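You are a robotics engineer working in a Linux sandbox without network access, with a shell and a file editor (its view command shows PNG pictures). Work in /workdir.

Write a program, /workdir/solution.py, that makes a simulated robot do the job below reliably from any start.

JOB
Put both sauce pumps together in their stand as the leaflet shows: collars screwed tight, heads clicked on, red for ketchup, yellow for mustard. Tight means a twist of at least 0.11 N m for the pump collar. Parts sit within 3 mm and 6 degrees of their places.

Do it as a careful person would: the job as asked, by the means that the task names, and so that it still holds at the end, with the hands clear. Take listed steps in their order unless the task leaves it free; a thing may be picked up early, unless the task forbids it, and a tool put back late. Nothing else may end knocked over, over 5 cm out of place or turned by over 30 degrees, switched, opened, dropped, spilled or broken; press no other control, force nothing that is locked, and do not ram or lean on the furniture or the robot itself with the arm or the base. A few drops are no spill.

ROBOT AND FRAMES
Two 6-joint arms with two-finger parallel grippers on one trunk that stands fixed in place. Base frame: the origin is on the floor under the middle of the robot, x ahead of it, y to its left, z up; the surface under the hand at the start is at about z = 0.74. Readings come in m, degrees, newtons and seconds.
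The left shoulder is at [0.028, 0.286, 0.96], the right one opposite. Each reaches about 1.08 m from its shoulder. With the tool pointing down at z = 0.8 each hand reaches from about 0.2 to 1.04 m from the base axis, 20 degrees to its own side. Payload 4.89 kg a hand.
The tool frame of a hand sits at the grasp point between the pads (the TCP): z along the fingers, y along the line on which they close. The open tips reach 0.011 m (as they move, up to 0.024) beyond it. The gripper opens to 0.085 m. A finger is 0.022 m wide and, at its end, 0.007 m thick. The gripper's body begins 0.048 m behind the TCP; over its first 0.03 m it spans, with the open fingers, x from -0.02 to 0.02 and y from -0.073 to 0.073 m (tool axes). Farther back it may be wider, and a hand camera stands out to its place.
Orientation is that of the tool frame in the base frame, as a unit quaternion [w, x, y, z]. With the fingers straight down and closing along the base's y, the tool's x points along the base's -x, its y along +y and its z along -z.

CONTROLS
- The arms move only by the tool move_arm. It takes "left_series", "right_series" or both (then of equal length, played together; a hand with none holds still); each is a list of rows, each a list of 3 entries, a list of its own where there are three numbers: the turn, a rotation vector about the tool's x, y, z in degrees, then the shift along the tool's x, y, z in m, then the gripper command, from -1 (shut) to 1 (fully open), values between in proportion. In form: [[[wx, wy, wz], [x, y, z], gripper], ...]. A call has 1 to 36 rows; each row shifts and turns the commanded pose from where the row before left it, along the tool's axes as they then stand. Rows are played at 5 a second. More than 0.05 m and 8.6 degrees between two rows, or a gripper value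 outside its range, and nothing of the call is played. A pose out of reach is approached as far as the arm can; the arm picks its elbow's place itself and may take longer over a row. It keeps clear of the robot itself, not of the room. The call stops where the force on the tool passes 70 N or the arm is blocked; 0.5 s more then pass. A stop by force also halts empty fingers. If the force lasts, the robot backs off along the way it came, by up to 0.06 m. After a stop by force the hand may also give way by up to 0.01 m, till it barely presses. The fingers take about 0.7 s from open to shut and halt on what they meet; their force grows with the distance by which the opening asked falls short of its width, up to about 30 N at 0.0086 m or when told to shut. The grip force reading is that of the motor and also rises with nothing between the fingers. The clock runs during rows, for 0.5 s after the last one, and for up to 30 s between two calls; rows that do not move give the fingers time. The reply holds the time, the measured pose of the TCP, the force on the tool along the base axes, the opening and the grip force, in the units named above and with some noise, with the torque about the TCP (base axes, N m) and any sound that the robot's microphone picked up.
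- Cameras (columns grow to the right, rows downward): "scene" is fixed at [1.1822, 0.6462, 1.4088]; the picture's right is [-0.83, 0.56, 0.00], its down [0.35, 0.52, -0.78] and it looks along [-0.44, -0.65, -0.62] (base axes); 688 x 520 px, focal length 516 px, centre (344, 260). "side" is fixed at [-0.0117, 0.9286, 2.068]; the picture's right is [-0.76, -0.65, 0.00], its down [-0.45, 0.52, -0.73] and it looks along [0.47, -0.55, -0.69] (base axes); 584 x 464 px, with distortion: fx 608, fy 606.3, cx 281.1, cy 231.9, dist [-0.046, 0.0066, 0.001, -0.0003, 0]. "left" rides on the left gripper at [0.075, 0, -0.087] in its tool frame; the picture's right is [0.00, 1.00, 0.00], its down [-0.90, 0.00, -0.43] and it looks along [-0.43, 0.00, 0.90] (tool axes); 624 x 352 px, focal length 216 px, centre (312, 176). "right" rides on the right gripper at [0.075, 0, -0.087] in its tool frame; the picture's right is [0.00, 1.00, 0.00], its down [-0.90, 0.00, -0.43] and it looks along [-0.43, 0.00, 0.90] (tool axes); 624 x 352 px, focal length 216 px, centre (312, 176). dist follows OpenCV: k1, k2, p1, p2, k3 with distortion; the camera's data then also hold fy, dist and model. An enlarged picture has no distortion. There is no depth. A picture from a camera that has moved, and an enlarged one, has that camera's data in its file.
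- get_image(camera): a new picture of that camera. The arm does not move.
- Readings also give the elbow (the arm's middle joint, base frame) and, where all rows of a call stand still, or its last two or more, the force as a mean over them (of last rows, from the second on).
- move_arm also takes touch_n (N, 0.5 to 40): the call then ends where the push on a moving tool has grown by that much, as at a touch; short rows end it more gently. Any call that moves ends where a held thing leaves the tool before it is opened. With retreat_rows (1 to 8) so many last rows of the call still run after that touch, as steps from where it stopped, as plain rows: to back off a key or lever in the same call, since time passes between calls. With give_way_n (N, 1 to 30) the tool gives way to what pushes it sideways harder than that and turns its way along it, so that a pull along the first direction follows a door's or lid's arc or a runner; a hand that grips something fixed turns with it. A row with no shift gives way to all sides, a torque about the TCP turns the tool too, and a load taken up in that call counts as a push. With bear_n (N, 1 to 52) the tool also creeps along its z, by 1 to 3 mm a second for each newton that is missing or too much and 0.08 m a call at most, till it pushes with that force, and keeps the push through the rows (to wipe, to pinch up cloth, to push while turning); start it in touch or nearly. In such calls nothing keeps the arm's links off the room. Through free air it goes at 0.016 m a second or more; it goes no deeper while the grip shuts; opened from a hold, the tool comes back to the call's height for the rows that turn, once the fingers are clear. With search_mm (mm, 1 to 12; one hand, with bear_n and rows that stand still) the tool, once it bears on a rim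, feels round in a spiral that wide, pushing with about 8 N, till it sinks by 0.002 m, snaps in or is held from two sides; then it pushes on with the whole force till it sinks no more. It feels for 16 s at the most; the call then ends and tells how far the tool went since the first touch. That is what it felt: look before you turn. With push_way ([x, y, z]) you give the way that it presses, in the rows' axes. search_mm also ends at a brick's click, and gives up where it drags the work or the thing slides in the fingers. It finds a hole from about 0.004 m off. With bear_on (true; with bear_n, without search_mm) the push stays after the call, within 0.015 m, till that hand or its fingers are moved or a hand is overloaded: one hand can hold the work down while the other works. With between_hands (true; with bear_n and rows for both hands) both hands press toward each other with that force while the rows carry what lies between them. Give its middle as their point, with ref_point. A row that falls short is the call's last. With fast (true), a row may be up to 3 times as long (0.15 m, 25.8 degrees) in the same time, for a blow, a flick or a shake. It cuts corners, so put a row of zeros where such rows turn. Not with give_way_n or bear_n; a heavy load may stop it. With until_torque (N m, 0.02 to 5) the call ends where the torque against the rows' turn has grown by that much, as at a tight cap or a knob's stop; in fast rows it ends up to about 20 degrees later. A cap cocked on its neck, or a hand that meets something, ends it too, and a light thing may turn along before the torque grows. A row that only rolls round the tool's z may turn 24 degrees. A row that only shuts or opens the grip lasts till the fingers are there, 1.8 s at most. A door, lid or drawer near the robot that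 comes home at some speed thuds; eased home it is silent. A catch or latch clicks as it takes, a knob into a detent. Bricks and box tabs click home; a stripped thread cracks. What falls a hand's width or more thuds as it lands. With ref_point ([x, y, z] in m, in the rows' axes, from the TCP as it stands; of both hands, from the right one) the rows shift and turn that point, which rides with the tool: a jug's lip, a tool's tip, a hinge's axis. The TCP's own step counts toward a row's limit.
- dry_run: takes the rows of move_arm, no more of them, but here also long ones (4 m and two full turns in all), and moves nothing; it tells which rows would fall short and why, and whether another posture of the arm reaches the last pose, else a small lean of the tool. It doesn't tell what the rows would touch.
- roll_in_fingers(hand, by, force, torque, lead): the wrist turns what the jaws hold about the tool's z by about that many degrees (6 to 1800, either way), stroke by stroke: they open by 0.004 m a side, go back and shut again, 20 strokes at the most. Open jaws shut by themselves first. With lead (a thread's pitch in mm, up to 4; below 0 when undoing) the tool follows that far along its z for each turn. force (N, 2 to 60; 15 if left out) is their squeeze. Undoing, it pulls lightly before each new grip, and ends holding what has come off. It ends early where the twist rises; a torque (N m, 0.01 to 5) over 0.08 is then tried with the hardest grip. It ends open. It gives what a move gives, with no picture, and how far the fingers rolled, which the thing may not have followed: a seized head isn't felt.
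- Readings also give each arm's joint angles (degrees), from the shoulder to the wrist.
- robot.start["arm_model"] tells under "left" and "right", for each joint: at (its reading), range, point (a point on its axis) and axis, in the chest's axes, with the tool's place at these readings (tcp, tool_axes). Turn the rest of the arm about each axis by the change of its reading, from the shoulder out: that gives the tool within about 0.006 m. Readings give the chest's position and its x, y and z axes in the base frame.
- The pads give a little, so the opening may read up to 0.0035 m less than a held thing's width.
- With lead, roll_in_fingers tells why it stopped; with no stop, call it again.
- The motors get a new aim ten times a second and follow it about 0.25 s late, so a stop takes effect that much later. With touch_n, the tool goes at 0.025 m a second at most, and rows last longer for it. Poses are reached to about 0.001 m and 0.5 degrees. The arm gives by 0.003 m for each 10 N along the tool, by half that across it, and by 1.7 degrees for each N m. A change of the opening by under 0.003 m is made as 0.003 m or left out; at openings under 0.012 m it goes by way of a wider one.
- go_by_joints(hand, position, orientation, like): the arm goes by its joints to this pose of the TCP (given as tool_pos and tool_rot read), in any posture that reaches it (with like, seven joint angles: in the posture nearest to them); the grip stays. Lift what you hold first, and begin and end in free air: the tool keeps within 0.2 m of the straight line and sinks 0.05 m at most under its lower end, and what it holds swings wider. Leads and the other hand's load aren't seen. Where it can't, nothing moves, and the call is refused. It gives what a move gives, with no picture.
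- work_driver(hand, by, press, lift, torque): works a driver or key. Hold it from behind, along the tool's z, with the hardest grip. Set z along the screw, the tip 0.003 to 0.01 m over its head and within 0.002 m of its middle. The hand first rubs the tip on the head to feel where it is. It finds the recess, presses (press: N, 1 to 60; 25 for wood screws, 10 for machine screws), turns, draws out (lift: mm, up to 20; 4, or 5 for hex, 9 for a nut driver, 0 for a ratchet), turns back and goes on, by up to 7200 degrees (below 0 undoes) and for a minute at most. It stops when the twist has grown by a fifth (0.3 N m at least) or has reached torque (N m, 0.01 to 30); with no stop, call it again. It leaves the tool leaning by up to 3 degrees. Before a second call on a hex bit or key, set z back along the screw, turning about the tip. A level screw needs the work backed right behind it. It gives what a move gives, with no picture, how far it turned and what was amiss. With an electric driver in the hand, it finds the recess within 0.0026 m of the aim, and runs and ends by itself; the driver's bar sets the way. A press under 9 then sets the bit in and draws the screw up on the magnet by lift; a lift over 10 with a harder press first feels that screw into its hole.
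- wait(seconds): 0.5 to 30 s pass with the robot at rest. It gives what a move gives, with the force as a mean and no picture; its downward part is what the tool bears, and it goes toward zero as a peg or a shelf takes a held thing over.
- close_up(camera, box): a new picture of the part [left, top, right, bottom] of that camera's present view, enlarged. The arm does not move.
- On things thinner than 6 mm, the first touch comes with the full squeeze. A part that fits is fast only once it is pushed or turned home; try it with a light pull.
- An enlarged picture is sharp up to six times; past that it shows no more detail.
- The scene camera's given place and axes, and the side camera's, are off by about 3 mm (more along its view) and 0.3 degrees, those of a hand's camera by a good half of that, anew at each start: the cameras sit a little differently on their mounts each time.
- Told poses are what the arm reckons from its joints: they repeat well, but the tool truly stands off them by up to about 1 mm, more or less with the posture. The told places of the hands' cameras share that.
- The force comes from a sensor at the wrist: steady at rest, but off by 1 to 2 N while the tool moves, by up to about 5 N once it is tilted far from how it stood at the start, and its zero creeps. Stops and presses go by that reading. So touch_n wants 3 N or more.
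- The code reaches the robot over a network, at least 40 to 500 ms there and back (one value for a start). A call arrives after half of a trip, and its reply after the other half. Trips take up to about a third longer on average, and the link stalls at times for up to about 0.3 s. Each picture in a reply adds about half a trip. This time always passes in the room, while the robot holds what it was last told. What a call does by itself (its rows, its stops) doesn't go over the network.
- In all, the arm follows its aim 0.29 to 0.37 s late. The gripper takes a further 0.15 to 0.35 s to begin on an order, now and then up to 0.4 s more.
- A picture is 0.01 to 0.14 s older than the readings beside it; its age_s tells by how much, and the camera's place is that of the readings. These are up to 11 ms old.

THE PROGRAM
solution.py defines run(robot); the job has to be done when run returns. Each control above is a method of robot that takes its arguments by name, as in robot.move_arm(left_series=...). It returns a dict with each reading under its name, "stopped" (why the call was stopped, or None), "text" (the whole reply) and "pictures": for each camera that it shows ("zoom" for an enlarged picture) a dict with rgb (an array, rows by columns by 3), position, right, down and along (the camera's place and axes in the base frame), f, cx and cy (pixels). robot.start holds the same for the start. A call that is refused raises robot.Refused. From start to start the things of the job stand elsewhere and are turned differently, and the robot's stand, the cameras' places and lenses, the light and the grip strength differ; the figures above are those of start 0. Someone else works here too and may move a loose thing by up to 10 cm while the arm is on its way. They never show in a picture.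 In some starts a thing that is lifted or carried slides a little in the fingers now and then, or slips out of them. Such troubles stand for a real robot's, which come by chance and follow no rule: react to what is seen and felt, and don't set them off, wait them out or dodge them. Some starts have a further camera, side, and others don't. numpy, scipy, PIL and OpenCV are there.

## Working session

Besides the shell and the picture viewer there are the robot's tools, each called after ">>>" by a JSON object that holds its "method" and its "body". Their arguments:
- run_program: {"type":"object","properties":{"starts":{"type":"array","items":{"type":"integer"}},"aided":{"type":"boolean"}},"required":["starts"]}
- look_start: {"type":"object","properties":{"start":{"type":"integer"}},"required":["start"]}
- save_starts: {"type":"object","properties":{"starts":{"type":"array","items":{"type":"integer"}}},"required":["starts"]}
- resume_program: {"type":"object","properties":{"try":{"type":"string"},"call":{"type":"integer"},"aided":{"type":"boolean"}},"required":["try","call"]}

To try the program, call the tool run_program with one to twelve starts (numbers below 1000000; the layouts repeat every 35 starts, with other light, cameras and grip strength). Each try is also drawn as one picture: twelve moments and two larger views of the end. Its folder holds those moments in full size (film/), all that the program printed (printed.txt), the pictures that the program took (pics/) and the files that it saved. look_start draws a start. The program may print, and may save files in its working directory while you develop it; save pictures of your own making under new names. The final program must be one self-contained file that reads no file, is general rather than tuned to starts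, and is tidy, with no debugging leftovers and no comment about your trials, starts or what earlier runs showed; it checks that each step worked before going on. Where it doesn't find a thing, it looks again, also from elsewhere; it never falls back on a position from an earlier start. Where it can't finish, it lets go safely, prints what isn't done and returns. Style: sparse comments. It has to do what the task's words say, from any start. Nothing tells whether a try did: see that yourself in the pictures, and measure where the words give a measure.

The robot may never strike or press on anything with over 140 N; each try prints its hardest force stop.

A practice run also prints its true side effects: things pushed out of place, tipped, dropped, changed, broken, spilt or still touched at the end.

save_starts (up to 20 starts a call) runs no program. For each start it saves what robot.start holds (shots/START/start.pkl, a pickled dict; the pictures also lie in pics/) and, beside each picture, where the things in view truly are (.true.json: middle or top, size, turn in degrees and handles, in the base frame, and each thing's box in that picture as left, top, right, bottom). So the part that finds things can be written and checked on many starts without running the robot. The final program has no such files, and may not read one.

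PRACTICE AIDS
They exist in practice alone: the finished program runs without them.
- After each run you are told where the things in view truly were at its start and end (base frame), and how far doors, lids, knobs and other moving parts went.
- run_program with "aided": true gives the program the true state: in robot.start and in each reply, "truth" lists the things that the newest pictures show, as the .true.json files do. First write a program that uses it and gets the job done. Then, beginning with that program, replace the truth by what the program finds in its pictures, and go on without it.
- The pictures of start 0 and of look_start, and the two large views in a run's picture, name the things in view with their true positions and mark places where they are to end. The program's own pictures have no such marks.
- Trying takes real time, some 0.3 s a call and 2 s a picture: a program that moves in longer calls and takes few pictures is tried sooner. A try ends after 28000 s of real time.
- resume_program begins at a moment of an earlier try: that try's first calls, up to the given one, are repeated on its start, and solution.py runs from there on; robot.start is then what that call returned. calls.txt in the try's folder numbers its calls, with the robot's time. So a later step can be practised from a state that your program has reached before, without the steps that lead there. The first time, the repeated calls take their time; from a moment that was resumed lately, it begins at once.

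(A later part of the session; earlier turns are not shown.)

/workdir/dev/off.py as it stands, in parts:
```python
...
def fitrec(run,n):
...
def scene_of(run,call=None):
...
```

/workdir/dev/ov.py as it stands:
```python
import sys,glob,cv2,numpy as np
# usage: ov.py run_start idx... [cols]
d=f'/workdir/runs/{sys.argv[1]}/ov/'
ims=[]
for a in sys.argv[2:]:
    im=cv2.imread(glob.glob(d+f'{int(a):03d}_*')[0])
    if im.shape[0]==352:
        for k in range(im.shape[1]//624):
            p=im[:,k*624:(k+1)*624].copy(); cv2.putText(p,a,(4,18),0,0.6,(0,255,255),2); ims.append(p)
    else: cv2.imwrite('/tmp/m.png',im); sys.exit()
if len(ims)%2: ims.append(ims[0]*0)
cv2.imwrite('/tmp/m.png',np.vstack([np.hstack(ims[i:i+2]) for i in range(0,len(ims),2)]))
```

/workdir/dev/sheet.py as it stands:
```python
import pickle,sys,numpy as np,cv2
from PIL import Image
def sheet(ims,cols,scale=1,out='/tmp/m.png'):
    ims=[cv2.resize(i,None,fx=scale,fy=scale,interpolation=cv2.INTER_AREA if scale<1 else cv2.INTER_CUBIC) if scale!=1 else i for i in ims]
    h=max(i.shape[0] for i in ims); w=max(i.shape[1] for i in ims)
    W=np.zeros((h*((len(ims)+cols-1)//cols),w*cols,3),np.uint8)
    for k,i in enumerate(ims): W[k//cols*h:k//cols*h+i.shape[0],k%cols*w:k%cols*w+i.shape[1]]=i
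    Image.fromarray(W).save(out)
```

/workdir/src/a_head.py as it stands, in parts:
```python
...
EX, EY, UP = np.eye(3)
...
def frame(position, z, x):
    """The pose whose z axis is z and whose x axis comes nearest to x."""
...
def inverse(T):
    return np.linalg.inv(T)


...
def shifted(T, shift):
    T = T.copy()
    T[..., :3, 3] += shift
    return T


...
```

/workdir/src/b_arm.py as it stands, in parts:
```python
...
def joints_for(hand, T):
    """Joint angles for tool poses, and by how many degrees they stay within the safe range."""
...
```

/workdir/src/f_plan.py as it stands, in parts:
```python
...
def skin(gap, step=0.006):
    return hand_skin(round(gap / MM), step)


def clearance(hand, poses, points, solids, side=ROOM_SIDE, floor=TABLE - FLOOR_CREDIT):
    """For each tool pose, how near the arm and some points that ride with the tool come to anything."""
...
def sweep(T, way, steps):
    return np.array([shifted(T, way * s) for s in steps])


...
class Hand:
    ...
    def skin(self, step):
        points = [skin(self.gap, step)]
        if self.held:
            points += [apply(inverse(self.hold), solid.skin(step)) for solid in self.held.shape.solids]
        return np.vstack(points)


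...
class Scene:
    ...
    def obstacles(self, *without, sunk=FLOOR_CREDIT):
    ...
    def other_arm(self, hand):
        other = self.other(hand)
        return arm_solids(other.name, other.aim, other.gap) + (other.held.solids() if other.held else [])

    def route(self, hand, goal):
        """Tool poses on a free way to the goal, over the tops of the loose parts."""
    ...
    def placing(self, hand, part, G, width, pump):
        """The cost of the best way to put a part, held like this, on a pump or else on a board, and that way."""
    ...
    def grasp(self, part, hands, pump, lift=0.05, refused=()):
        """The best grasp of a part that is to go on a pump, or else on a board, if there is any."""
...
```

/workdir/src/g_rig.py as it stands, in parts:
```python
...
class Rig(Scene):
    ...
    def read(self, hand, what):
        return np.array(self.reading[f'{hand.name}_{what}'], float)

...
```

```bash
cd /workdir; awk '/=== head red/{c=1} c' runs/024_start1/log.txt | grep -v -E "landmark|twin" | cut -c1-190 | head -90; echo -----; awk '/=== head red/{c=1} c' runs/024_start15/log.txt | grep -v -E "landmark|twin" | cut -c1-190 | head -60
```

```text
  === head red
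   call 348 cpu 58
    grasp left head at [ 721.1  370.7  754.4] tilt 24 lean 24/0 low 4.5 open 50
    #111 inspect head s0.62 seen 0.47 judged 0.47 moved [ 0.8 -1.   0.3] 0.7d tilt 24.2 TRUE err [ 2.1 -1.7 -1.7] tilt 22
  shut 33.7 for 33.6
    #114 stem plunger s0.58 seen 0.41 moved [-0.4  0.   0. ] 0.2d tilt 1.7 TRUE err [ 2.  -0.2 -1. ] tilt 3
    #115 part head s0.54 seen 0.68 moved [ 1.1 -0.3 -1.4] 3.3d tilt 3.1 TRUE err [ 2.6  0.6 -0.9] tilt 3
    #118 stem plunger s0.53 seen 0.41 moved [-1.1  0.2  0. ] 0.8d tilt 2.2 TRUE err [ 0.9  0.2 -1. ] tilt 3
    #119 part head s0.52 seen 0.74 moved [-0.5  0.8  0.8] 1.6d tilt 1.3 TRUE err [ 1.7  0.7  0.1] tilt 2
    [365 t765.7] left at [658.5  -4.8 943.5] F [ 0.1  0.2  0.9] gap 33.7 {'touch_n': 5} stopped in row 12 (left hand): the force on the tool changed by as muc []
  lowered: short 11.3 of depth 11.0, drop 0.0
    #122 stem plunger s0.54 seen 0.37 moved [-0.   0.2 -0. ] 0.2d tilt 2.3 TRUE err [ 0.9  0.5 -1. ] tilt 3
    #123 part head s0.51 seen 0.73 moved [-0.   0.   0.2] 0.6d tilt 0.6 TRUE err [ 1.9  1.1  0.5] tilt 3
    [370 t772.3] left at [657.3  -4.9 941.2] F [-0.1  0.3  1. ] gap 33.7 {'touch_n': 5} stopped in row 13 (left hand): the force on the tool changed by as muc []
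  lowered: short 9.1 of depth 11.0, drop 0.0
    [371 t775.7] left at [658.7  -4.3 931.4] F [ 0.4 -0.3 18.8] gap 33.7 {'touch_n': 24}  ['heard: snap']
    [373 t780.0] left at [655.8  -4.7 981.5] F [ 0.2 -0.1 -0.6] gap 46.1 {}  []
    #126 stem plunger s0.31 seen 0.07 moved [ 0.4  0.1  0. ] 0.1d tilt 2.2 TRUE err [ 1.2  0.6 -0. ] tilt 2
    #127 part head s0.59 seen 1.04 moved [ 0.6  0.4  0.5] 2.5d tilt 2.5 TRUE err [ 1.7  0.1 -0.2] tilt 3
  seated: off [ 0.7  0.3  0.5] tilt 2.5 yaw -0.3
  === head yellow
   call 375 cpu 68
    grasp right head at [ 668.  -440.5  758.7] tilt 0 lean 0/0 low 4.5 open 50
    #128 inspect head s0.72 seen 0.48 judged 0.55 moved [-0.5 -0.1 -0.6] 0.1d tilt 0.3 TRUE err [  29.5 -422.5 -157. ] tilt 3
  shut 33.1 for 33.6
    [383 t801.8] right at [ 680.2 -350.7  924.5] F [ 0.5  0.4 -0.7] gap 0.0 {} stopped in row 7 (right hand): the held thing left the tool; the comma ['heard: thud']
  TROUBLE [383 t801.8] Missing: the head has slipped out
  #129 survey left b 0.47; right  0.37; stand 0.41; leafle 0.47; jar 0.33; cover 0.50; barrel 0.35; ball 0.51; spring 0.36; plunge 0.45; collar 0.43; head 0.48; jar 0.63; cover 0.53; barrel 
    grasp right head at [ 632.7 -386.7  751. ] tilt 0 lean 0/0 low 4.5 open 50
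    #130 inspect head s0.45 seen 0.48 judged 0.34 moved [ 0.6 -1.1 -0.2] 0.1d tilt 0.3 TRUE err [  -1.2 -371.2 -164.3] tilt 3
  shut 33.1 for 33.6
    #133 stem plunger s0.31 seen 0.47 moved [-0.1  0.4 -0. ] 0.4d tilt 0.0 TRUE err [-2.8  0.6 -0. ] tilt 1
    #134 part head s0.30 seen 0.70 moved [ 0.2  0.8 -1.5] 7.1d tilt 6.9 TRUE err [  -5.8 -122.8   24.9] tilt 3
    #137 stem plunger s0.32 seen 0.48 moved [-0.2 -0.   0. ] 0.2d tilt 0.2 TRUE err [-3.   1.2 -0. ] tilt 1
    #138 part head s0.34 seen 0.70 moved [-0.5  1.4 -0.5] 12.8d tilt 12.6 TRUE err [  -8.5 -119.3   21.9] tilt 3
    #141 stem plunger s0.36 seen 0.38 moved [ 0.1 -0.1 -0. ] 0.1d tilt 0.3 TRUE err [-2.9  0.7 -0. ] tilt 1
    #142 part head s0.38 seen 0.71 moved [-1.6 -0.2  1.8] 2.4d tilt 2.7 TRUE err [  -9.6 -118.8   26.4] tilt 3
    #145 stem plunger s0.36 seen 0.40 moved [-0.1  0.   0. ] 0.1d tilt 0.4 TRUE err [-2.8  0.6 -0. ] tilt 1
    #146 part head s0.37 seen 0.69 moved [-0.  -0.1 -0.2] 0.8d tilt 1.0 TRUE err [  -8.2 -120.3   25.7] tilt 3
    [431 t875.3] right at [ 650.1 -126.7  942. ] F [ 0.   0.6  0.9] gap 33.1 {'touch_n': 5} stopped in row 12 (right hand): the force on the tool changed by as mu []
  lowered: short 10.0 of depth 11.0, drop 0.0
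    #149 stem plunger s0.34 seen 0.40 moved [ 0.  -0.3  0. ] 0.1d tilt 0.3 TRUE err [-1.8  0.4 -0. ] tilt 1
    #150 part head s0.36 seen 0.69 moved [ 0.2  0.1  0.3] 0.1d tilt 0.5 TRUE err [  -7.5 -120.3   25.6] tilt 3
    [436 t881.6] right at [ 651.9 -126.1  942.3] F [ 0.7  0.3  1.1] gap 33.1 {'touch_n': 5} stopped in row 12 (right hand): the force on the tool changed by as mu []
  lowered: short 10.4 of depth 11.0, drop 0.0
    [438 t884.4] right at [ 652.7 -126.3  942. ] F [ 0.  -0.1  1.5] gap 33.1 {'touch_n': 5} stopped in row 5 (right hand): the force on the tool changed by as muc []
  lowered: short 10.1 of depth 11.0, drop 0.0
    [440 t887.3] right at [ 651.7 -125.4  942.2] F [ 0.6 -0.1  0.8] gap 33.1 {'touch_n': 5} stopped in row 5 (right hand): the force on the tool changed by as muc []
  lowered: short 10.3 of depth 11.0, drop 0.0
    [442 t890.1] right at [ 650.4 -125.2  942.4] F [-0.2 -0.5  1. ] gap 33.1 {'touch_n': 5} stopped in row 5 (right hand): the force on the tool changed by as muc []
  lowered: short 10.5 of depth 11.0, drop 0.0
    [444 t892.9] right at [ 649.7 -126.7  942.5] F [ 0.7  0.4  1.4] gap 33.1 {'touch_n': 5} stopped in row 5 (right hand): the force on the tool changed by as muc []
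  lowered: short 10.6 of depth 11.0, drop 0.0
    [446 t895.8] right at [ 650.7 -127.4  942.2] F [-0.1  0.4  0.4] gap 33.1 {'touch_n': 5} stopped in row 5 (right hand): the force on the tool changed by as muc []
  lowered: short 10.3 of depth 11.0, drop 0.0
    [448 t898.7] right at [ 651.9 -127.3  942.2] F [ 0.2  0.2  0.8] gap 33.1 {'touch_n': 5} stopped in row 5 (right hand): the force on the tool changed by as muc []
  lowered: short 10.3 of depth 11.0, drop 0.0
    [450 t901.5] right at [ 653.1 -126.5  942.1] F [ 0.   0.2  0.9] gap 33.1 {'touch_n': 5} stopped in row 5 (right hand): the force on the tool changed by as muc []
  lowered: short 10.2 of depth 11.0, drop 0.0
    [452 t904.4] right at [ 653.4 -125.1  942.2] F [ 0.4  0.2  1. ] gap 33.1 {'touch_n': 5} stopped in row 5 (right hand): the force on the tool changed by as muc []
  lowered: short 10.3 of depth 11.0, drop 0.0
    [454 t907.2] right at [ 652.1 -124.4  942.3] F [ 0.   0.5  0.6] gap 33.1 {'touch_n': 5} stopped in row 5 (right hand): the force on the tool changed by as muc []
  lowered: short 10.4 of depth 11.0, drop 0.0
    [456 t910.0] right at [ 651.3 -124.2  942.3] F [-0.3 -0.2  0.9] gap 33.1 {'touch_n': 5} stopped in row 5 (right hand): the force on the tool changed by as muc []
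  lowered: short 10.4 of depth 11.0, drop 0.0
    [458 t912.8] right at [ 650.1 -124.2  942.4] F [ 0.1  0.3  0.9] gap 33.1 {'touch_n': 5} stopped in row 5 (right hand): the force on the tool changed by as muc []
  lowered: short 10.5 of depth 11.0, drop 0.0
    [460 t915.6] right at [ 648.7 -125.3  942.4] F [ 0.1  0.3  1.4] gap 33.1 {'touch_n': 5} stopped in row 5 (right hand): the force on the tool changed by as muc []
  lowered: short 10.5 of depth 11.0, drop 0.0
    [462 t918.4] right at [ 649.4 -126.2  942.6] F [-0.3 -0.2  1.3] gap 33.1 {'touch_n': 5} stopped in row 5 (right hand): the force on the tool changed by as muc []
  lowered: short 10.7 of depth 11.0, drop 0.0
    [464 t921.2] right at [ 649.4 -127.4  942.3] F [ 0.3  0.7  0.9] gap 33.1 {'touch_n': 5} stopped in row 5 (right hand): the force on the tool changed by as muc []
  lowered: short 10.4 of depth 11.0, drop 0.0
    [466 t924.0] right at [ 649.4 -128.6  942.3] F [-0.1  0.3  1.1] gap 33.1 {'touch_n': 5} stopped in row 5 (right hand): the force on the tool changed by as muc []
  lowered: short 10.4 of depth 11.0, drop 0.0
    [468 t926.8] right at [ 651.6 -128.8  942.2] F [-0.1  0.1  0.7] gap 33.1 {'touch_n': 5} stopped in row 5 (right hand): the force on the tool changed by as muc []
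  lowered: short 10.3 of depth 11.0, drop 0.0
    [470 t929.6] right at [ 652.3 -127.2  942.2] F [-0.3 -0.3  1.1] gap 33.1 {'touch_n': 5} stopped in row 5 (right hand): the force on the tool changed by as muc []
  lowered: short 10.3 of depth 11.0, drop 0.0
    [472 t932.4] right at [ 653.3 -128.3  942.2] F [ 0.1  0.1  1.4] gap 33.1 {'touch_n': 5} stopped in row 5 (right hand): the force on the tool changed by as muc []
  lowered: short 10.3 of depth 11.0, drop 0.0
  TROUBLE [473 t933.9] Trouble: the head caught on its way down
    [474 t937.6] right at [ 893.2 -603.6 1053.1] F [ 0.7  1.2  0. ] gap 33.1 {}  []
  #151 survey left b 0.47; right  0.37; stand 0.41; leafle 0.47; jar 0.33; cover 0.50; barrel 0.35; ball 0.51; spring 0.36; plunge 0.45; collar 0.43; head 0.48; jar 0.63; cover 0.53; barrel 
    #154 stem plunger s0.34 seen 0.40 moved [-0.2  0.3  0. ] 0.2d tilt 0.4 TRUE err [-3.  -0.2 -0. ] tilt 2
    #155 part head s0.38 seen 0.68 moved [-0.3 -0.2 -1.5] 0.8d tilt 0.8 TRUE err [  -7.6 -121.    23.9] tilt 2
    [504 t977.3] right at [ 649.9 -126.7  942.9] F [ 0.2  0.4  0.9] gap 32.8 {'touch_n': 5} stopped in row 13 (right hand): the force on the tool changed by as mu []
  lowered: short 9.2 of depth 11.0, drop 0.0
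    [505 t980.1] right at [ 650.4 -127.   942.6] F [ 0.3  0.7  3. ] gap 32.8 {'touch_n': 24} stopped in row 11 (right hand): the force on the tool changed by as mu []
    #158 stem plunger s0.47 seen 0.09 moved [ 0.  -0.3  0. ] 0.1d tilt 0.5 TRUE err [-1.7  1.  -0. ] tilt 2
-----
  === head red
   call 337 cpu 69
    grasp left head at [ 658.2  484.5  758.9] tilt 0 lean 0/0 low 4.5 open 50
    #114 inspect head s0.62 seen 0.48 judged 0.47 moved [ 0.1  0.7 -0.2] 0.1d tilt 0.2 TRUE err [ 0.6  0.3 -0.3] tilt 0
  shut 33.6 for 33.6
    #117 stem plunger s0.52 seen 0.42 moved [ 1.3 -1.4  0. ] 1.0d tilt 0.2 TRUE err [ 1.6 -0.3 -0. ] tilt 1
    #118 part head s0.52 seen 0.68 moved [-0.6  0.4 -2.4] 2.4d tilt 2.2 TRUE err [ 2.3 -0.4 -0.3] tilt 1
    #121 stem plunger s0.53 seen 0.43 moved [ 0.3  0.   0. ] 0.1d tilt 0.3 TRUE err [ 1.7 -0.  -0. ] tilt 1
    #122 part head s0.50 seen 0.72 moved [-0.1 -0.2 -0.2] 0.7d tilt 1.0 TRUE err [ 2.1 -0.2 -0.7] tilt 2
    [352 t855.6] left at [ 777.8  148.   940.7] F [-0.1  0.   0.2] gap 33.6 {'touch_n': 5} stopped in row 14 (left hand): the force on the tool changed by as muc []
  lowered: short 6.5 of depth 11.0, drop 0.0
    [353 t859.3] left at [ 778.2  147.8  932.8] F [-1.2  0.5 20.2] gap 33.6 {'touch_n': 24}  ['heard: snap']
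    [355 t864.1] left at [ 776.1  145.   981.1] F [ 0.   0.1 -0.2] gap 45.6 {}  []
    #125 stem plunger s0.38 seen 0.12 moved [ 0. -0.  0.] 0.1d tilt 0.3 TRUE err [ 1.1 -1.3 -0. ] tilt 1
    #126 part head s0.52 seen 0.94 moved [-0.1 -0.4 -0.4] 0.6d tilt 0.6 TRUE err [ 2.6 -0.9 -0.2] tilt 2
  seated: off [-0.3 -0.3 -0.4] tilt 0.6 yaw -0.4
  === head yellow
   call 357 cpu 74
    grasp right head at [ 805.1 -167.6  759.3] tilt 0 lean 0/0 low 13.5 open 50
    #127 inspect head s0.69 seen 0.48 judged 0.52 moved [-0.6  0.3 -0.3] 0.2d tilt 0.3 TRUE err [  51.4 -330.1 -156.1] tilt 2
  shut 33.1 for 33.6
    #130 stem plunger s0.13 seen 0.46 moved [ 1.3  0.3  0. ] 0.6d tilt 0.8 TRUE err [ 4.7  0.1 -0. ] tilt 1
    #131 part head s0.61 seen 0.67 moved [ 0.6  0.2 -1. ] 1.6d tilt 1.9 TRUE err [  -2.3 -120.5   23.3] tilt 2
    #134 stem plunger s0.06 seen 0.43 moved [-0.3  0.1  0. ] 0.1d tilt 1.2 TRUE err [ 3. -0. -0.] tilt 1
    #135 part head s0.62 seen 0.66 moved [-0.2  0.1 -0.1] 0.4d tilt 0.6 TRUE err [  -0.  -119.6   25.1] tilt 2
    [372 t901.4] right at [ 775.4   30.1  954.9] F [ 0.9  0.2  2. ] gap 33.1 {'touch_n': 5} stopped in row 11 (right hand): the force on the tool changed by as mu []
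  lowered: short 11.6 of depth 11.0, drop 0.0
    #138 stem plunger s0.06 seen 0.43 moved [-0.2  0.1  0. ] 0.0d tilt 1.2 TRUE err [ 3.1 -0.2 -0. ] tilt 1
    #139 part head s0.63 seen 0.65 moved [ 0.1 -0.2  0. ] 0.3d tilt 0.8 TRUE err [  -0.2 -118.3   25.4] tilt 2
    [378 t910.0] right at [ 776.5   29.7  954.7] F [ 0.5 -0.2  2.1] gap 33.1 {'touch_n': 5} stopped in row 11 (right hand): the force on the tool changed by as mu []
  lowered: short 11.5 of depth 11.0, drop 0.0
    [380 t913.2] right at [ 777.5   29.4  954.8] F [ 0.6  0.   2.2] gap 33.1 {'touch_n': 5} stopped in row 5 (right hand): the force on the tool changed by as muc []
  lowered: short 11.6 of depth 11.0, drop 0.0
    [382 t916.6] right at [ 776.7   30.2  954.6] F [ 0.8  0.2  2.3] gap 33.1 {'touch_n': 5} stopped in row 6 (right hand): the force on the tool changed by as muc []
  lowered: short 11.4 of depth 11.0, drop 0.0
    [384 t919.8] right at [ 775.8   30.7  954.5] F [ 0.1 -0.3  2.2] gap 33.1 {'touch_n': 5} stopped in row 5 (right hand): the force on the tool changed by as muc []
  lowered: short 11.3 of depth 11.0, drop 0.0
    [386 t923.1] right at [ 774.8   29.2  954.9] F [ 0.1  0.1  1.5] gap 33.1 {'touch_n': 5} stopped in row 6 (right hand): the force on the tool changed by as muc []
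  lowered: short 11.7 of depth 11.0, drop 0.0
    [388 t926.5] right at [ 775.7   28.8  955. ] F [ 0.2 -0.4  1.8] gap 33.1 {'touch_n': 5} stopped in row 6 (right hand): the force on the tool changed by as muc []
  lowered: short 11.8 of depth 11.0, drop 0.0
    [390 t929.8] right at [ 776.9   28.3  954.8] F [ 0.2 -0.1  1.8] gap 33.1 {'touch_n': 5} stopped in row 5 (right hand): the force on the tool changed by as muc []
  lowered: short 11.6 of depth 11.0, drop 0.0
    [392 t933.1] right at [ 777.9   28.8  954.8] F [ 0.5 -0.7  2.1] gap 33.1 {'touch_n': 5} stopped in row 5 (right hand): the force on the tool changed by as muc []
  lowered: short 11.6 of depth 11.0, drop 0.0
    [394 t936.2] right at [ 778.7   30.6  954.8] F [ 0.4 -0.4  1.6] gap 33.1 {'touch_n': 5} stopped in row 5 (right hand): the force on the tool changed by as muc []
  lowered: short 11.6 of depth 11.0, drop 0.0
    [396 t939.6] right at [ 777.4   31.4  954.8] F [ 0.4 -0.1  1.7] gap 33.1 {'touch_n': 5} stopped in row 6 (right hand): the force on the tool changed by as muc []
  lowered: short 11.6 of depth 11.0, drop 0.0
    [398 t942.8] right at [ 776.2   31.5  954.7] F [ 0.8  0.   2.3] gap 33.1 {'touch_n': 5} stopped in row 5 (right hand): the force on the tool changed by as muc []
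  lowered: short 11.5 of depth 11.0, drop 0.0
    [400 t946.0] right at [ 775.1   31.8  954.6] F [-0.1 -0.7  2.3] gap 33.1 {'touch_n': 5} stopped in row 5 (right hand): the force on the tool changed by as muc []
  lowered: short 11.4 of depth 11.0, drop 0.0
    [402 t949.3] right at [ 774.4   30.1  954.7] F [-0.4 -0.1  1.7] gap 33.1 {'touch_n': 5} stopped in row 5 (right hand): the force on the tool changed by as muc []
  lowered: short 11.5 of depth 11.0, drop 0.0
    [404 t952.6] right at [ 774.    29.5  954.8] F [ 0.1 -0.1  1.6] gap 33.1 {'touch_n': 5} stopped in row 5 (right hand): the force on the tool changed by as muc []
  lowered: short 11.6 of depth 11.0, drop 0.0
    [406 t955.8] right at [ 773.7   28.4  955. ] F [ 0.8  0.   1.9] gap 33.1 {'touch_n': 5} stopped in row 5 (right hand): the force on the tool changed by as muc []
  lowered: short 11.8 of depth 11.0, drop 0.0
    [408 t959.2] right at [ 775.8   27.2  954.9] F [ 0.2  0.   1.6] gap 33.1 {'touch_n': 5} stopped in row 6 (right hand): the force on the tool changed by as muc []
```

```bash
cd /workdir; awk '/#155 part/{c=1} c' runs/024_start1/log.txt | grep -v -E "landmark|twin" | cut -c1-190 | head -50; echo ----; awk '/=== head yellow/{c=1} c' runs/024_start15/log.txt | grep -v -E "stopped in|lowered: short 11" | cut -c1-190 | head -40; python3 dev/ov.py 024_start15 128 129 130 131
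```

```text
    #155 part head s0.38 seen 0.68 moved [-0.3 -0.2 -1.5] 0.8d tilt 0.8 TRUE err [  -7.6 -121.    23.9] tilt 2
    [504 t977.3] right at [ 649.9 -126.7  942.9] F [ 0.2  0.4  0.9] gap 32.8 {'touch_n': 5} stopped in row 13 (right hand): the force on the tool changed by as mu []
  lowered: short 9.2 of depth 11.0, drop 0.0
    [505 t980.1] right at [ 650.4 -127.   942.6] F [ 0.3  0.7  3. ] gap 32.8 {'touch_n': 24} stopped in row 11 (right hand): the force on the tool changed by as mu []
    #158 stem plunger s0.47 seen 0.09 moved [ 0.  -0.3  0. ] 0.1d tilt 0.5 TRUE err [-1.7  1.  -0. ] tilt 2
    #159 part head s0.10 seen 0.96 moved [ 0.1 -1.7 -0.1] 0.1d tilt 0.1 TRUE err [  -7.4 -121.6   -0.2] tilt 2
  TROUBLE [514 t995.1] Missing: the head does not sit right
  #160 survey left b 0.47; right  0.37; stand 0.41; leafle 0.47; jar 0.33; cover 0.50; barrel 0.35; ball 0.51; spring 0.36; plunge 0.45; collar 0.43; head 0.48; jar 0.63; cover 0.53; barrel 
  #161 survey left b 0.47; right  0.37; stand 0.41; leafle 0.47; jar 0.33; cover 0.50; barrel 0.35; ball 0.51; spring 0.36; plunge 0.45; collar 0.43; head 0.48; jar 0.63; cover 0.53; barrel 
    #162 inspect head s0.24 seen 0.38 judged 0.17 moved [ 1.6  0.2  0.1] 0.0d tilt 0.1 TRUE err [ -42.4  -91.2 -155.9] tilt 2
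  TROUBLE [566 t1059.7] Missing: the head is not where it was
  #163 survey left b 0.47; right  0.37; stand 0.41; leafle 0.47; jar 0.33; cover 0.50; barrel 0.35; ball 0.51; spring 0.36; plunge 0.45; collar 0.43; head 0.48; jar 0.63; cover 0.53; barrel 
  #164 survey left b 0.47; right  0.37; stand 0.41; leafle 0.47; jar 0.33; cover 0.50; barrel 0.35; ball 0.51; spring 0.36; plunge 0.45; collar 0.43; head 0.48; jar 0.63; cover 0.53; barrel 
    #167 stem plunger s0.20 seen 0.10 moved [-0.  -0.3  0. ] 0.0d tilt 0.5 TRUE err [-1.1  0.6 -0. ] tilt 2
    #168 part head s0.08 seen 1.02 moved [-3.   5.1  6.9] 3.3d tilt 3.3 TRUE err [  -9.7 -113.9    6.1] tilt 2
  TROUBLE [620 t1122.5] Missing: no head is to be seen
  #169 survey left b 0.47; right  0.37; stand 0.41; leafle 0.47; jar 0.33; cover 0.50; barrel 0.35; ball 0.51; spring 0.36; plunge 0.45; collar 0.43; head 0.48; jar 0.63; cover 0.53; barrel 
    #170 inspect head s0.46 seen 0.54 judged 0.36 moved [ 0.1  0.7 -0.2] 1.2d tilt 81.2 TRUE err [ -20.   -62.7 -155.3] tilt 2
    grasp right head at [609.3 -73.8 764.5] tilt 81 lean 30/75 low 6.0 open 50
    #171 inspect head s0.44 seen 0.50 judged 0.34 moved [-0.5 -0.5 -0.1] 0.6d tilt 81.6 TRUE err [ -20.8  -62.8 -154.4] tilt 2
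  shut 33.7 for 33.6
  set down head at [ 870.9 -273.9  798.7] tilt 75
    [655 t1179.7] right at [ 870.5 -274.6  804.6] F [-0.2 -0.2  0.5] gap 33.7 {'touch_n': 4} stopped in row 10 (right hand): the force on the tool changed by as mu []
    grasp right head at [ 876.9 -274.5  783.8] tilt 75 lean 45/30 low 4.5 open 50
    #172 inspect head s0.16 seen 0.40 judged 0.11 moved [ 0.9  2.6  0.2] 0.8d tilt 75.4 TRUE err [ 233.5 -257.  -140.6] tilt 2
  TROUBLE [660 t1191.2] Missing: the head is not where it was
    [665 t1199.7] left at [  891.1   126.   1049.7] F [ 0.2  0.6 -0.4] gap 84.8 {}  []
  #173 survey left b 0.47; right  0.37; stand 0.41; leafle 0.47; jar 0.33; cover 0.50; barrel 0.35; ball 0.51; spring 0.36; plunge 0.45; collar 0.43; head 0.48; jar 0.63; cover 0.53; barrel 
    grasp right head at [ 893.7 -284.1  758.9] tilt 0 lean 0/0 low 4.5 open 50
    #174 inspect head s0.75 seen 0.49 judged 0.58 moved [-0.4  0.  -0.5] 0.1d tilt 0.1 TRUE err [ 248.3 -265.9 -156.5] tilt 2
  shut 33.1 for 33.6
    #177 stem plunger s0.35 seen 0.33 moved [ 0.5  0.8  0. ] 0.6d tilt 0.7 TRUE err [-1.4  1.2 -0. ] tilt 2
    #178 part head s0.41 seen 0.79 moved [-0.1 -1.3 -0.5] 0.3d tilt 0.3 TRUE err [  -7.2 -121.5   24.3] tilt 2
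    [697 t1251.4] right at [ 647.7 -124.   942.4] F [ 0.4 -0.1  0.9] gap 33.1 {'touch_n': 5} stopped in row 13 (right hand): the force on the tool changed by as mu []
  lowered: short 10.3 of depth 11.0, drop 0.0
    #181 stem plunger s0.39 seen 0.33 moved [-0.2  0.2  0. ] 0.2d tilt 0.9 TRUE err [-1.5  1.6 -0. ] tilt 2
    #182 part head s0.40 seen 0.80 moved [ 0.3  0.  -0.1] 1.0d tilt 0.7 TRUE err [  -6.4 -119.    25.1] tilt 2
    [702 t1257.8] right at [ 649.7 -123.2  940.1] F [-0.3 -0.1  0.8] gap 33.1 {'touch_n': 5} stopped in row 13 (right hand): the force on the tool changed by as mu []
  lowered: short 8.0 of depth 11.0, drop 0.0
    [703 t1261.3] right at [ 650.  -123.   930.7] F [-0.3 -0.3 21.1] gap 33.1 {'touch_n': 24}  ['heard: snap']
    [705 t1266.1] right at [ 648.  -122.9  980.9] F [ 0.5  0.1 -0.8] gap 45.5 {}  []
    #185 stem plunger s0.48 seen 0.07 moved [ 0.2  0.3  0. ] 0.1d tilt 1.0 TRUE err [-1.   0.6 -0. ] tilt 1
    #186 part head s0.44 seen 1.04 moved [ 0.4 -0.3  0.1] 0.5d tilt 0.5 TRUE err [  -6.3 -119.5   -0. ] tilt 2
  seated: off [ 0.2 -0.6  0.1] tilt 0.5 yaw 0.4
----
  === head yellow
   call 357 cpu 74
    grasp right head at [ 805.1 -167.6  759.3] tilt 0 lean 0/0 low 13.5 open 50
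    #127 inspect head s0.69 seen 0.48 judged 0.52 moved [-0.6  0.3 -0.3] 0.2d tilt 0.3 TRUE err [  51.4 -330.1 -156.1] tilt 2
  shut 33.1 for 33.6
    #128 landmark cover s0.51 seen 0.54 moved [ 2.6  0.   0. ] 0.0d tilt 0.0 TRUE err [-0.7  0.5  0. ] tilt 0
    #129 twin cover s0.52 seen 0.28 moved [ 1.7  0.1 -0.2] 0.0d tilt 0.0 TRUE err [ 1.   0.6 -0.2] tilt 0
    #130 stem plunger s0.13 seen 0.46 moved [ 1.3  0.3  0. ] 0.6d tilt 0.8 TRUE err [ 4.7  0.1 -0. ] tilt 1
    #131 part head s0.61 seen 0.67 moved [ 0.6  0.2 -1. ] 1.6d tilt 1.9 TRUE err [  -2.3 -120.5   23.3] tilt 2
    #132 landmark cover s0.53 seen 0.52 moved [-0.1  0.1  0. ] 0.0d tilt 0.0 TRUE err [-0.8  0.6  0. ] tilt 0
    #133 twin cover s0.51 seen 0.31 moved [ 1.9  0.  -0.2] 0.0d tilt 0.0 TRUE err [ 1.   0.6 -0.2] tilt 0
    #134 stem plunger s0.06 seen 0.43 moved [-0.3  0.1  0. ] 0.1d tilt 1.2 TRUE err [ 3. -0. -0.] tilt 1
    #135 part head s0.62 seen 0.66 moved [-0.2  0.1 -0.1] 0.4d tilt 0.6 TRUE err [  -0.  -119.6   25.1] tilt 2
    #136 landmark cover s0.53 seen 0.52 moved [ 0.  -0.1  0. ] 0.0d tilt 0.0 TRUE err [-0.8  0.5  0. ] tilt 0
    #137 twin cover s0.59 seen 0.42 moved [ 2.5 -1.8 -0.9] 0.0d tilt 0.0 TRUE err [ 1.6 -1.3 -0.9] tilt 0
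    #138 stem plunger s0.06 seen 0.43 moved [-0.2  0.1  0. ] 0.0d tilt 1.2 TRUE err [ 3.1 -0.2 -0. ] tilt 1
    #139 part head s0.63 seen 0.65 moved [ 0.1 -0.2  0. ] 0.3d tilt 0.8 TRUE err [  -0.2 -118.3   25.4] tilt 2
  TROUBLE [415 t970.4] Trouble: the head caught on its way down
    #140 landmark cover s0.53 seen 0.52 moved [-0.   0.2  0. ] 0.0d tilt 0.0 TRUE err [-0.8  0.7  0. ] tilt 0
    #141 twin cover s0.59 seen 0.42 moved [ 2.5 -2.  -0.9] 0.0d tilt 0.0 TRUE err [ 1.7 -1.3 -0.9] tilt 0
    #142 stem plunger s0.27 seen 0.43 moved [-1.6 -0.7  0. ] 0.7d tilt 1.8 TRUE err [ 1.7 -0.8 -0. ] tilt 1
    #143 part head s0.62 seen 0.64 moved [ 0.1  0.4 -0. ] 0.0d tilt 0.3 TRUE err [   2.2 -119.9   24.8] tilt 2
    #144 landmark cover s0.52 seen 0.52 moved [ 0.  -0.2  0. ] 0.0d tilt 0.0 TRUE err [-0.8  0.5  0. ] tilt 0
    #145 twin cover s0.60 seen 0.42 moved [ 2.4 -1.8 -0.9] 0.0d tilt 0.0 TRUE err [ 1.6 -1.4 -0.9] tilt 0
    #146 stem plunger s0.27 seen 0.43 moved [-1.6 -0.8  0. ] 0.7d tilt 1.9 TRUE err [ 1.7 -1.1 -0. ] tilt 1
    #147 part head s0.63 seen 0.65 moved [ 0.2 -0.1  0. ] 0.2d tilt 0.4 TRUE err [   2.  -120.9   24.9] tilt 2
  lowered: short 9.1 of depth 11.0, drop 0.0
    [447 t1021.8] right at [ 775.7   31.5  943.8] F [-1.4 -1.7 20.5] gap 33.1 {'touch_n': 24}  ['heard: snap']
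    [449 t1026.4] right at [ 777.3   32.8  992.4] F [ 0.5  0.2 -0.1] gap 46.1 {}  []
    #148 landmark cover s0.51 seen 0.51 moved [ 0.2  0.2  0. ] 0.0d tilt 0.0 TRUE err [-0.6  0.6  0. ] tilt 0
    #149 twin cover s0.61 seen 0.41 moved [ 2.5 -2.  -1. ] 0.0d tilt 0.0 TRUE err [ 1.9 -1.4 -1. ] tilt 0
    #150 stem plunger s0.04 seen 0.13 moved [ 0.  0.  0.] 0.0d tilt 1.2 TRUE err [ 2.5 -0.1 -0. ] tilt 1
    #151 part head s0.62 seen 0.98 moved [-2.   1.5  1.2] 0.5d tilt 0.5 TRUE err [   0.5 -118.9    1. ] tilt 2
  seated: off [-1.9  1.5  1.2] tilt 0.5 yaw 1.6
```

View /tmp/m.png

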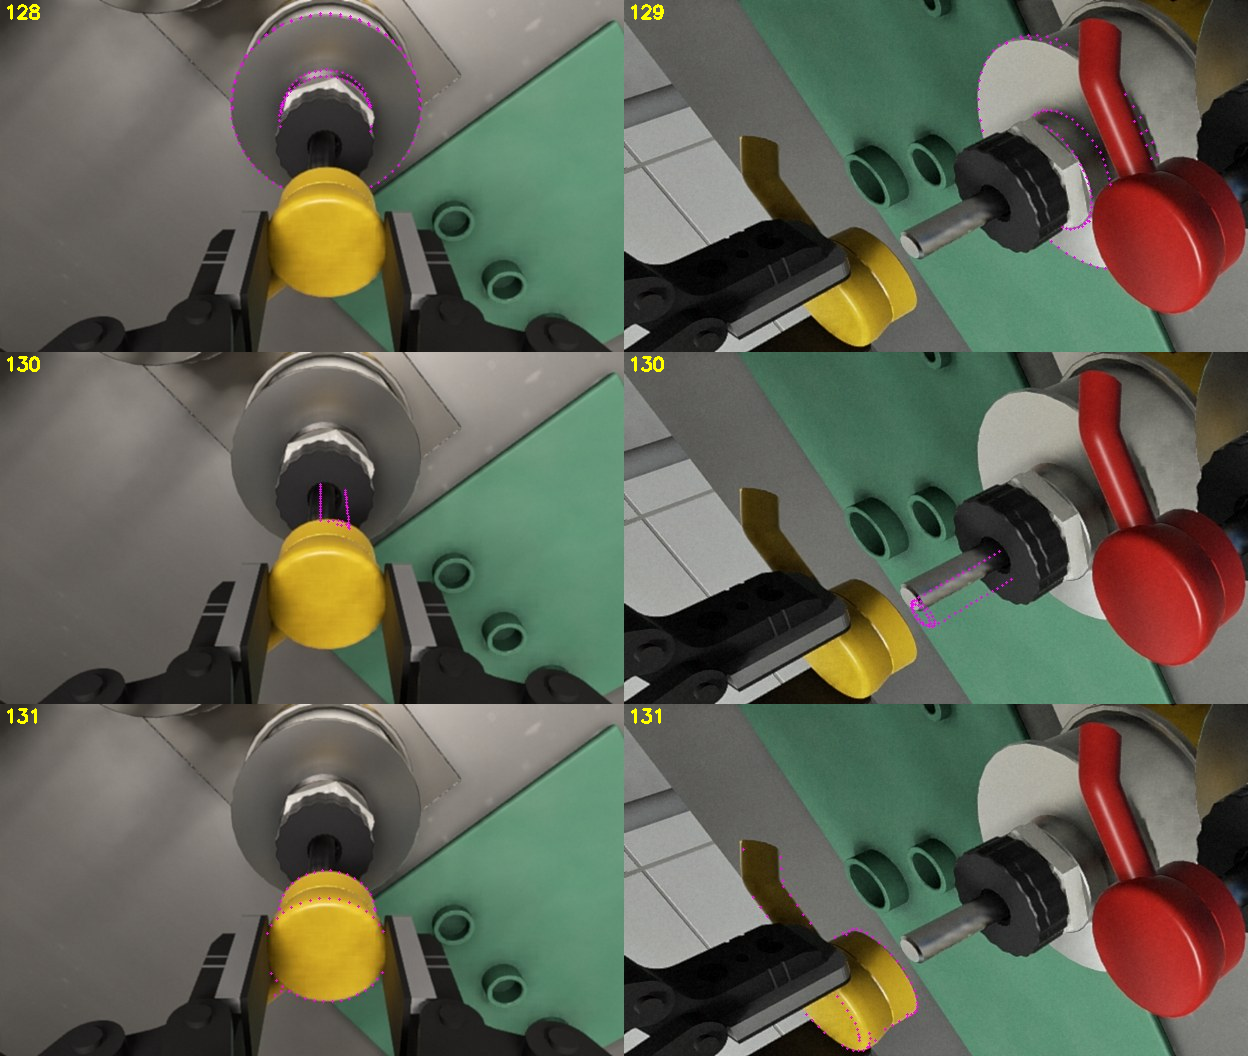

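```bash
cd /workdir; python3 - <<'E'
import cv2,glob,numpy as np
def g(run,n,k=0):
    im=cv2.imread(glob.glob(f'/workdir/runs/{run}/ov/{n:03d}_*')[0])[:,k*624:(k+1)*624].copy(); cv2.putText(im,f'{run} {n}',(4,18),0,0.6,(0,255,255),2); return im
ims=[g('024_start1',130),g('024_start1',134,0),g('024_start1',134,1),g('024_start30',105),g('024_start30',109,1),g('024_start6',54)]
cv2.imwrite('/tmp/m.png',np.vstack([np.hstack(ims[i:i+2]) for i in range(0,6,2)]))
E
```

```text
(no output)
```

View /tmp/m.png

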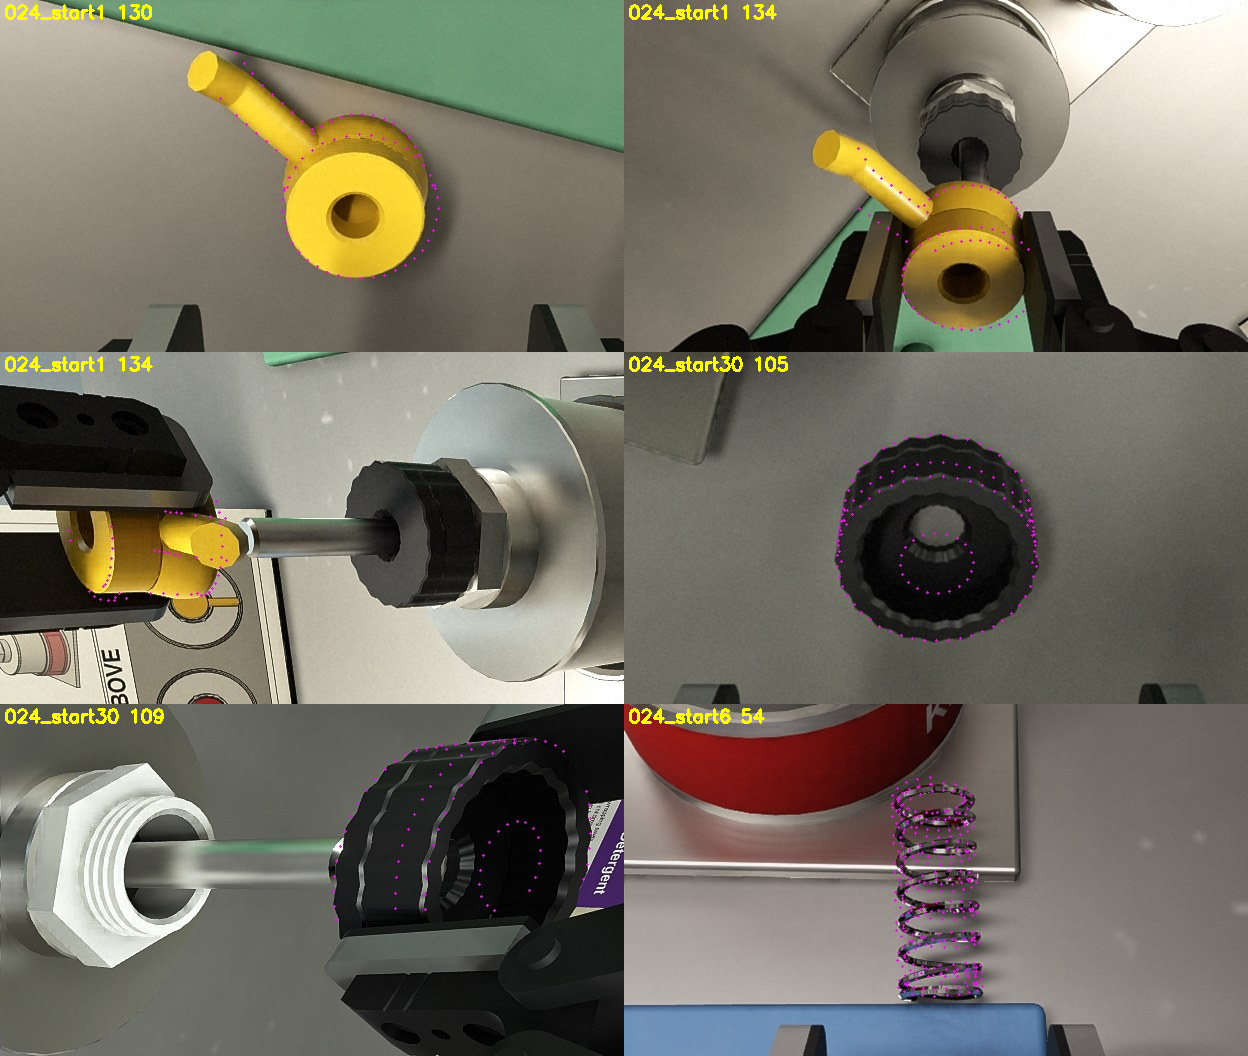

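```bash
cd /workdir; export OMP_NUM_THREADS=1 OPENBLAS_NUM_THREADS=1; sed -n 160,171p runs/024_start6/calls.txt | cut -c1-200; cat > /tmp/s6.py <<'E'
exec(open('/workdir/dev/off.py').read())
sc=scene_of('024_start6',160)
R=fitrec('024_start6',54)
sp=min([t for t in sc.things if t.kind=='spring'],key=lambda t:np.linalg.norm(t.middle-R['thing'].middle)); sp.T=R['T']
h=sc.hands['left']; h.aim=R['V'][0].tool; p=sc.pumps[0]
g=sc.grasp(sp,[h],p); print(g.T, sp.axis)
h.held=sp; h.hold=inverse(sp.T)@g.T; h.width=g.width; h.gap=0.0197; h.aim=g.lifted; sp.T=h.aim@inverse(h.hold)
way=sc.placing(h,sp,h.hold,h.width,p)[1]
sc.hands['right'].aim=frame((0.5,-0.42,1.06),-UP,-EX)
goal=shifted(way.hover,UP*0.025)
print(goal, joints_for('left',h.aim), joints_for('left',goal))
solids=sc.obstacles()+sc.other_arm(h); pts=h.skin(0.012)
print(clearance('left',sweep(h.aim,UP,np.arange(0,0.15,0.01)),pts,solids)*1000)
print(clearance('left',sweep(goal,UP,np.arange(0,0.15,0.01)),pts,solids)*1000)
try: print(len(sc.route(h,goal)))
except Trouble as e: print(e)
E
python3 /tmp/s6.py
```

```text
160 304.9 s close_up
161 306.6 s move_arm
162 310.8 s move_arm
163 310.8 s close_up
164 312.6 s move_arm
165 316.7 s move_arm
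166 318.0 s move_arm
167 320.9 s move_arm
168 325.4 s move_arm
169 329.9 s move_arm
170 334.3 s move_arm
171 338.7 s move_arm
[[ 0.03 -1.    0.03  0.68]
 [-0.73 -0.05 -0.69  0.16]
 [ 0.69  0.   -0.73  0.77]
 [ 0.    0.    0.    1.  ]] [-0.04  0.99 -0.14]
[[-0.55  0.26  0.79  0.71]
 [ 0.15  0.97 -0.21  0.07]
 [-0.82  0.   -0.57  0.95]
 [ 0.    0.    0.    1.  ]] (array([ -3.51,  37.4 , 103.27, 139.82,  46.7 ,  88.76]), np.float64(34.703268233317324)) (array([ 19.09,  33.02, 108.4 , 196.34,  93.35,   2.35]), np.float64(41.604714901535516))
[12.76 12.76 11.26 10.84 13.32 19.65 27.76 30.   30.   30.   30.   30.   30.   30.   30.  ]
[30. 30. 30. 30. 30. 30. 30. 30. 30. 30. 30. 30. 30. 30. 30.]
the left arm has no free way
```

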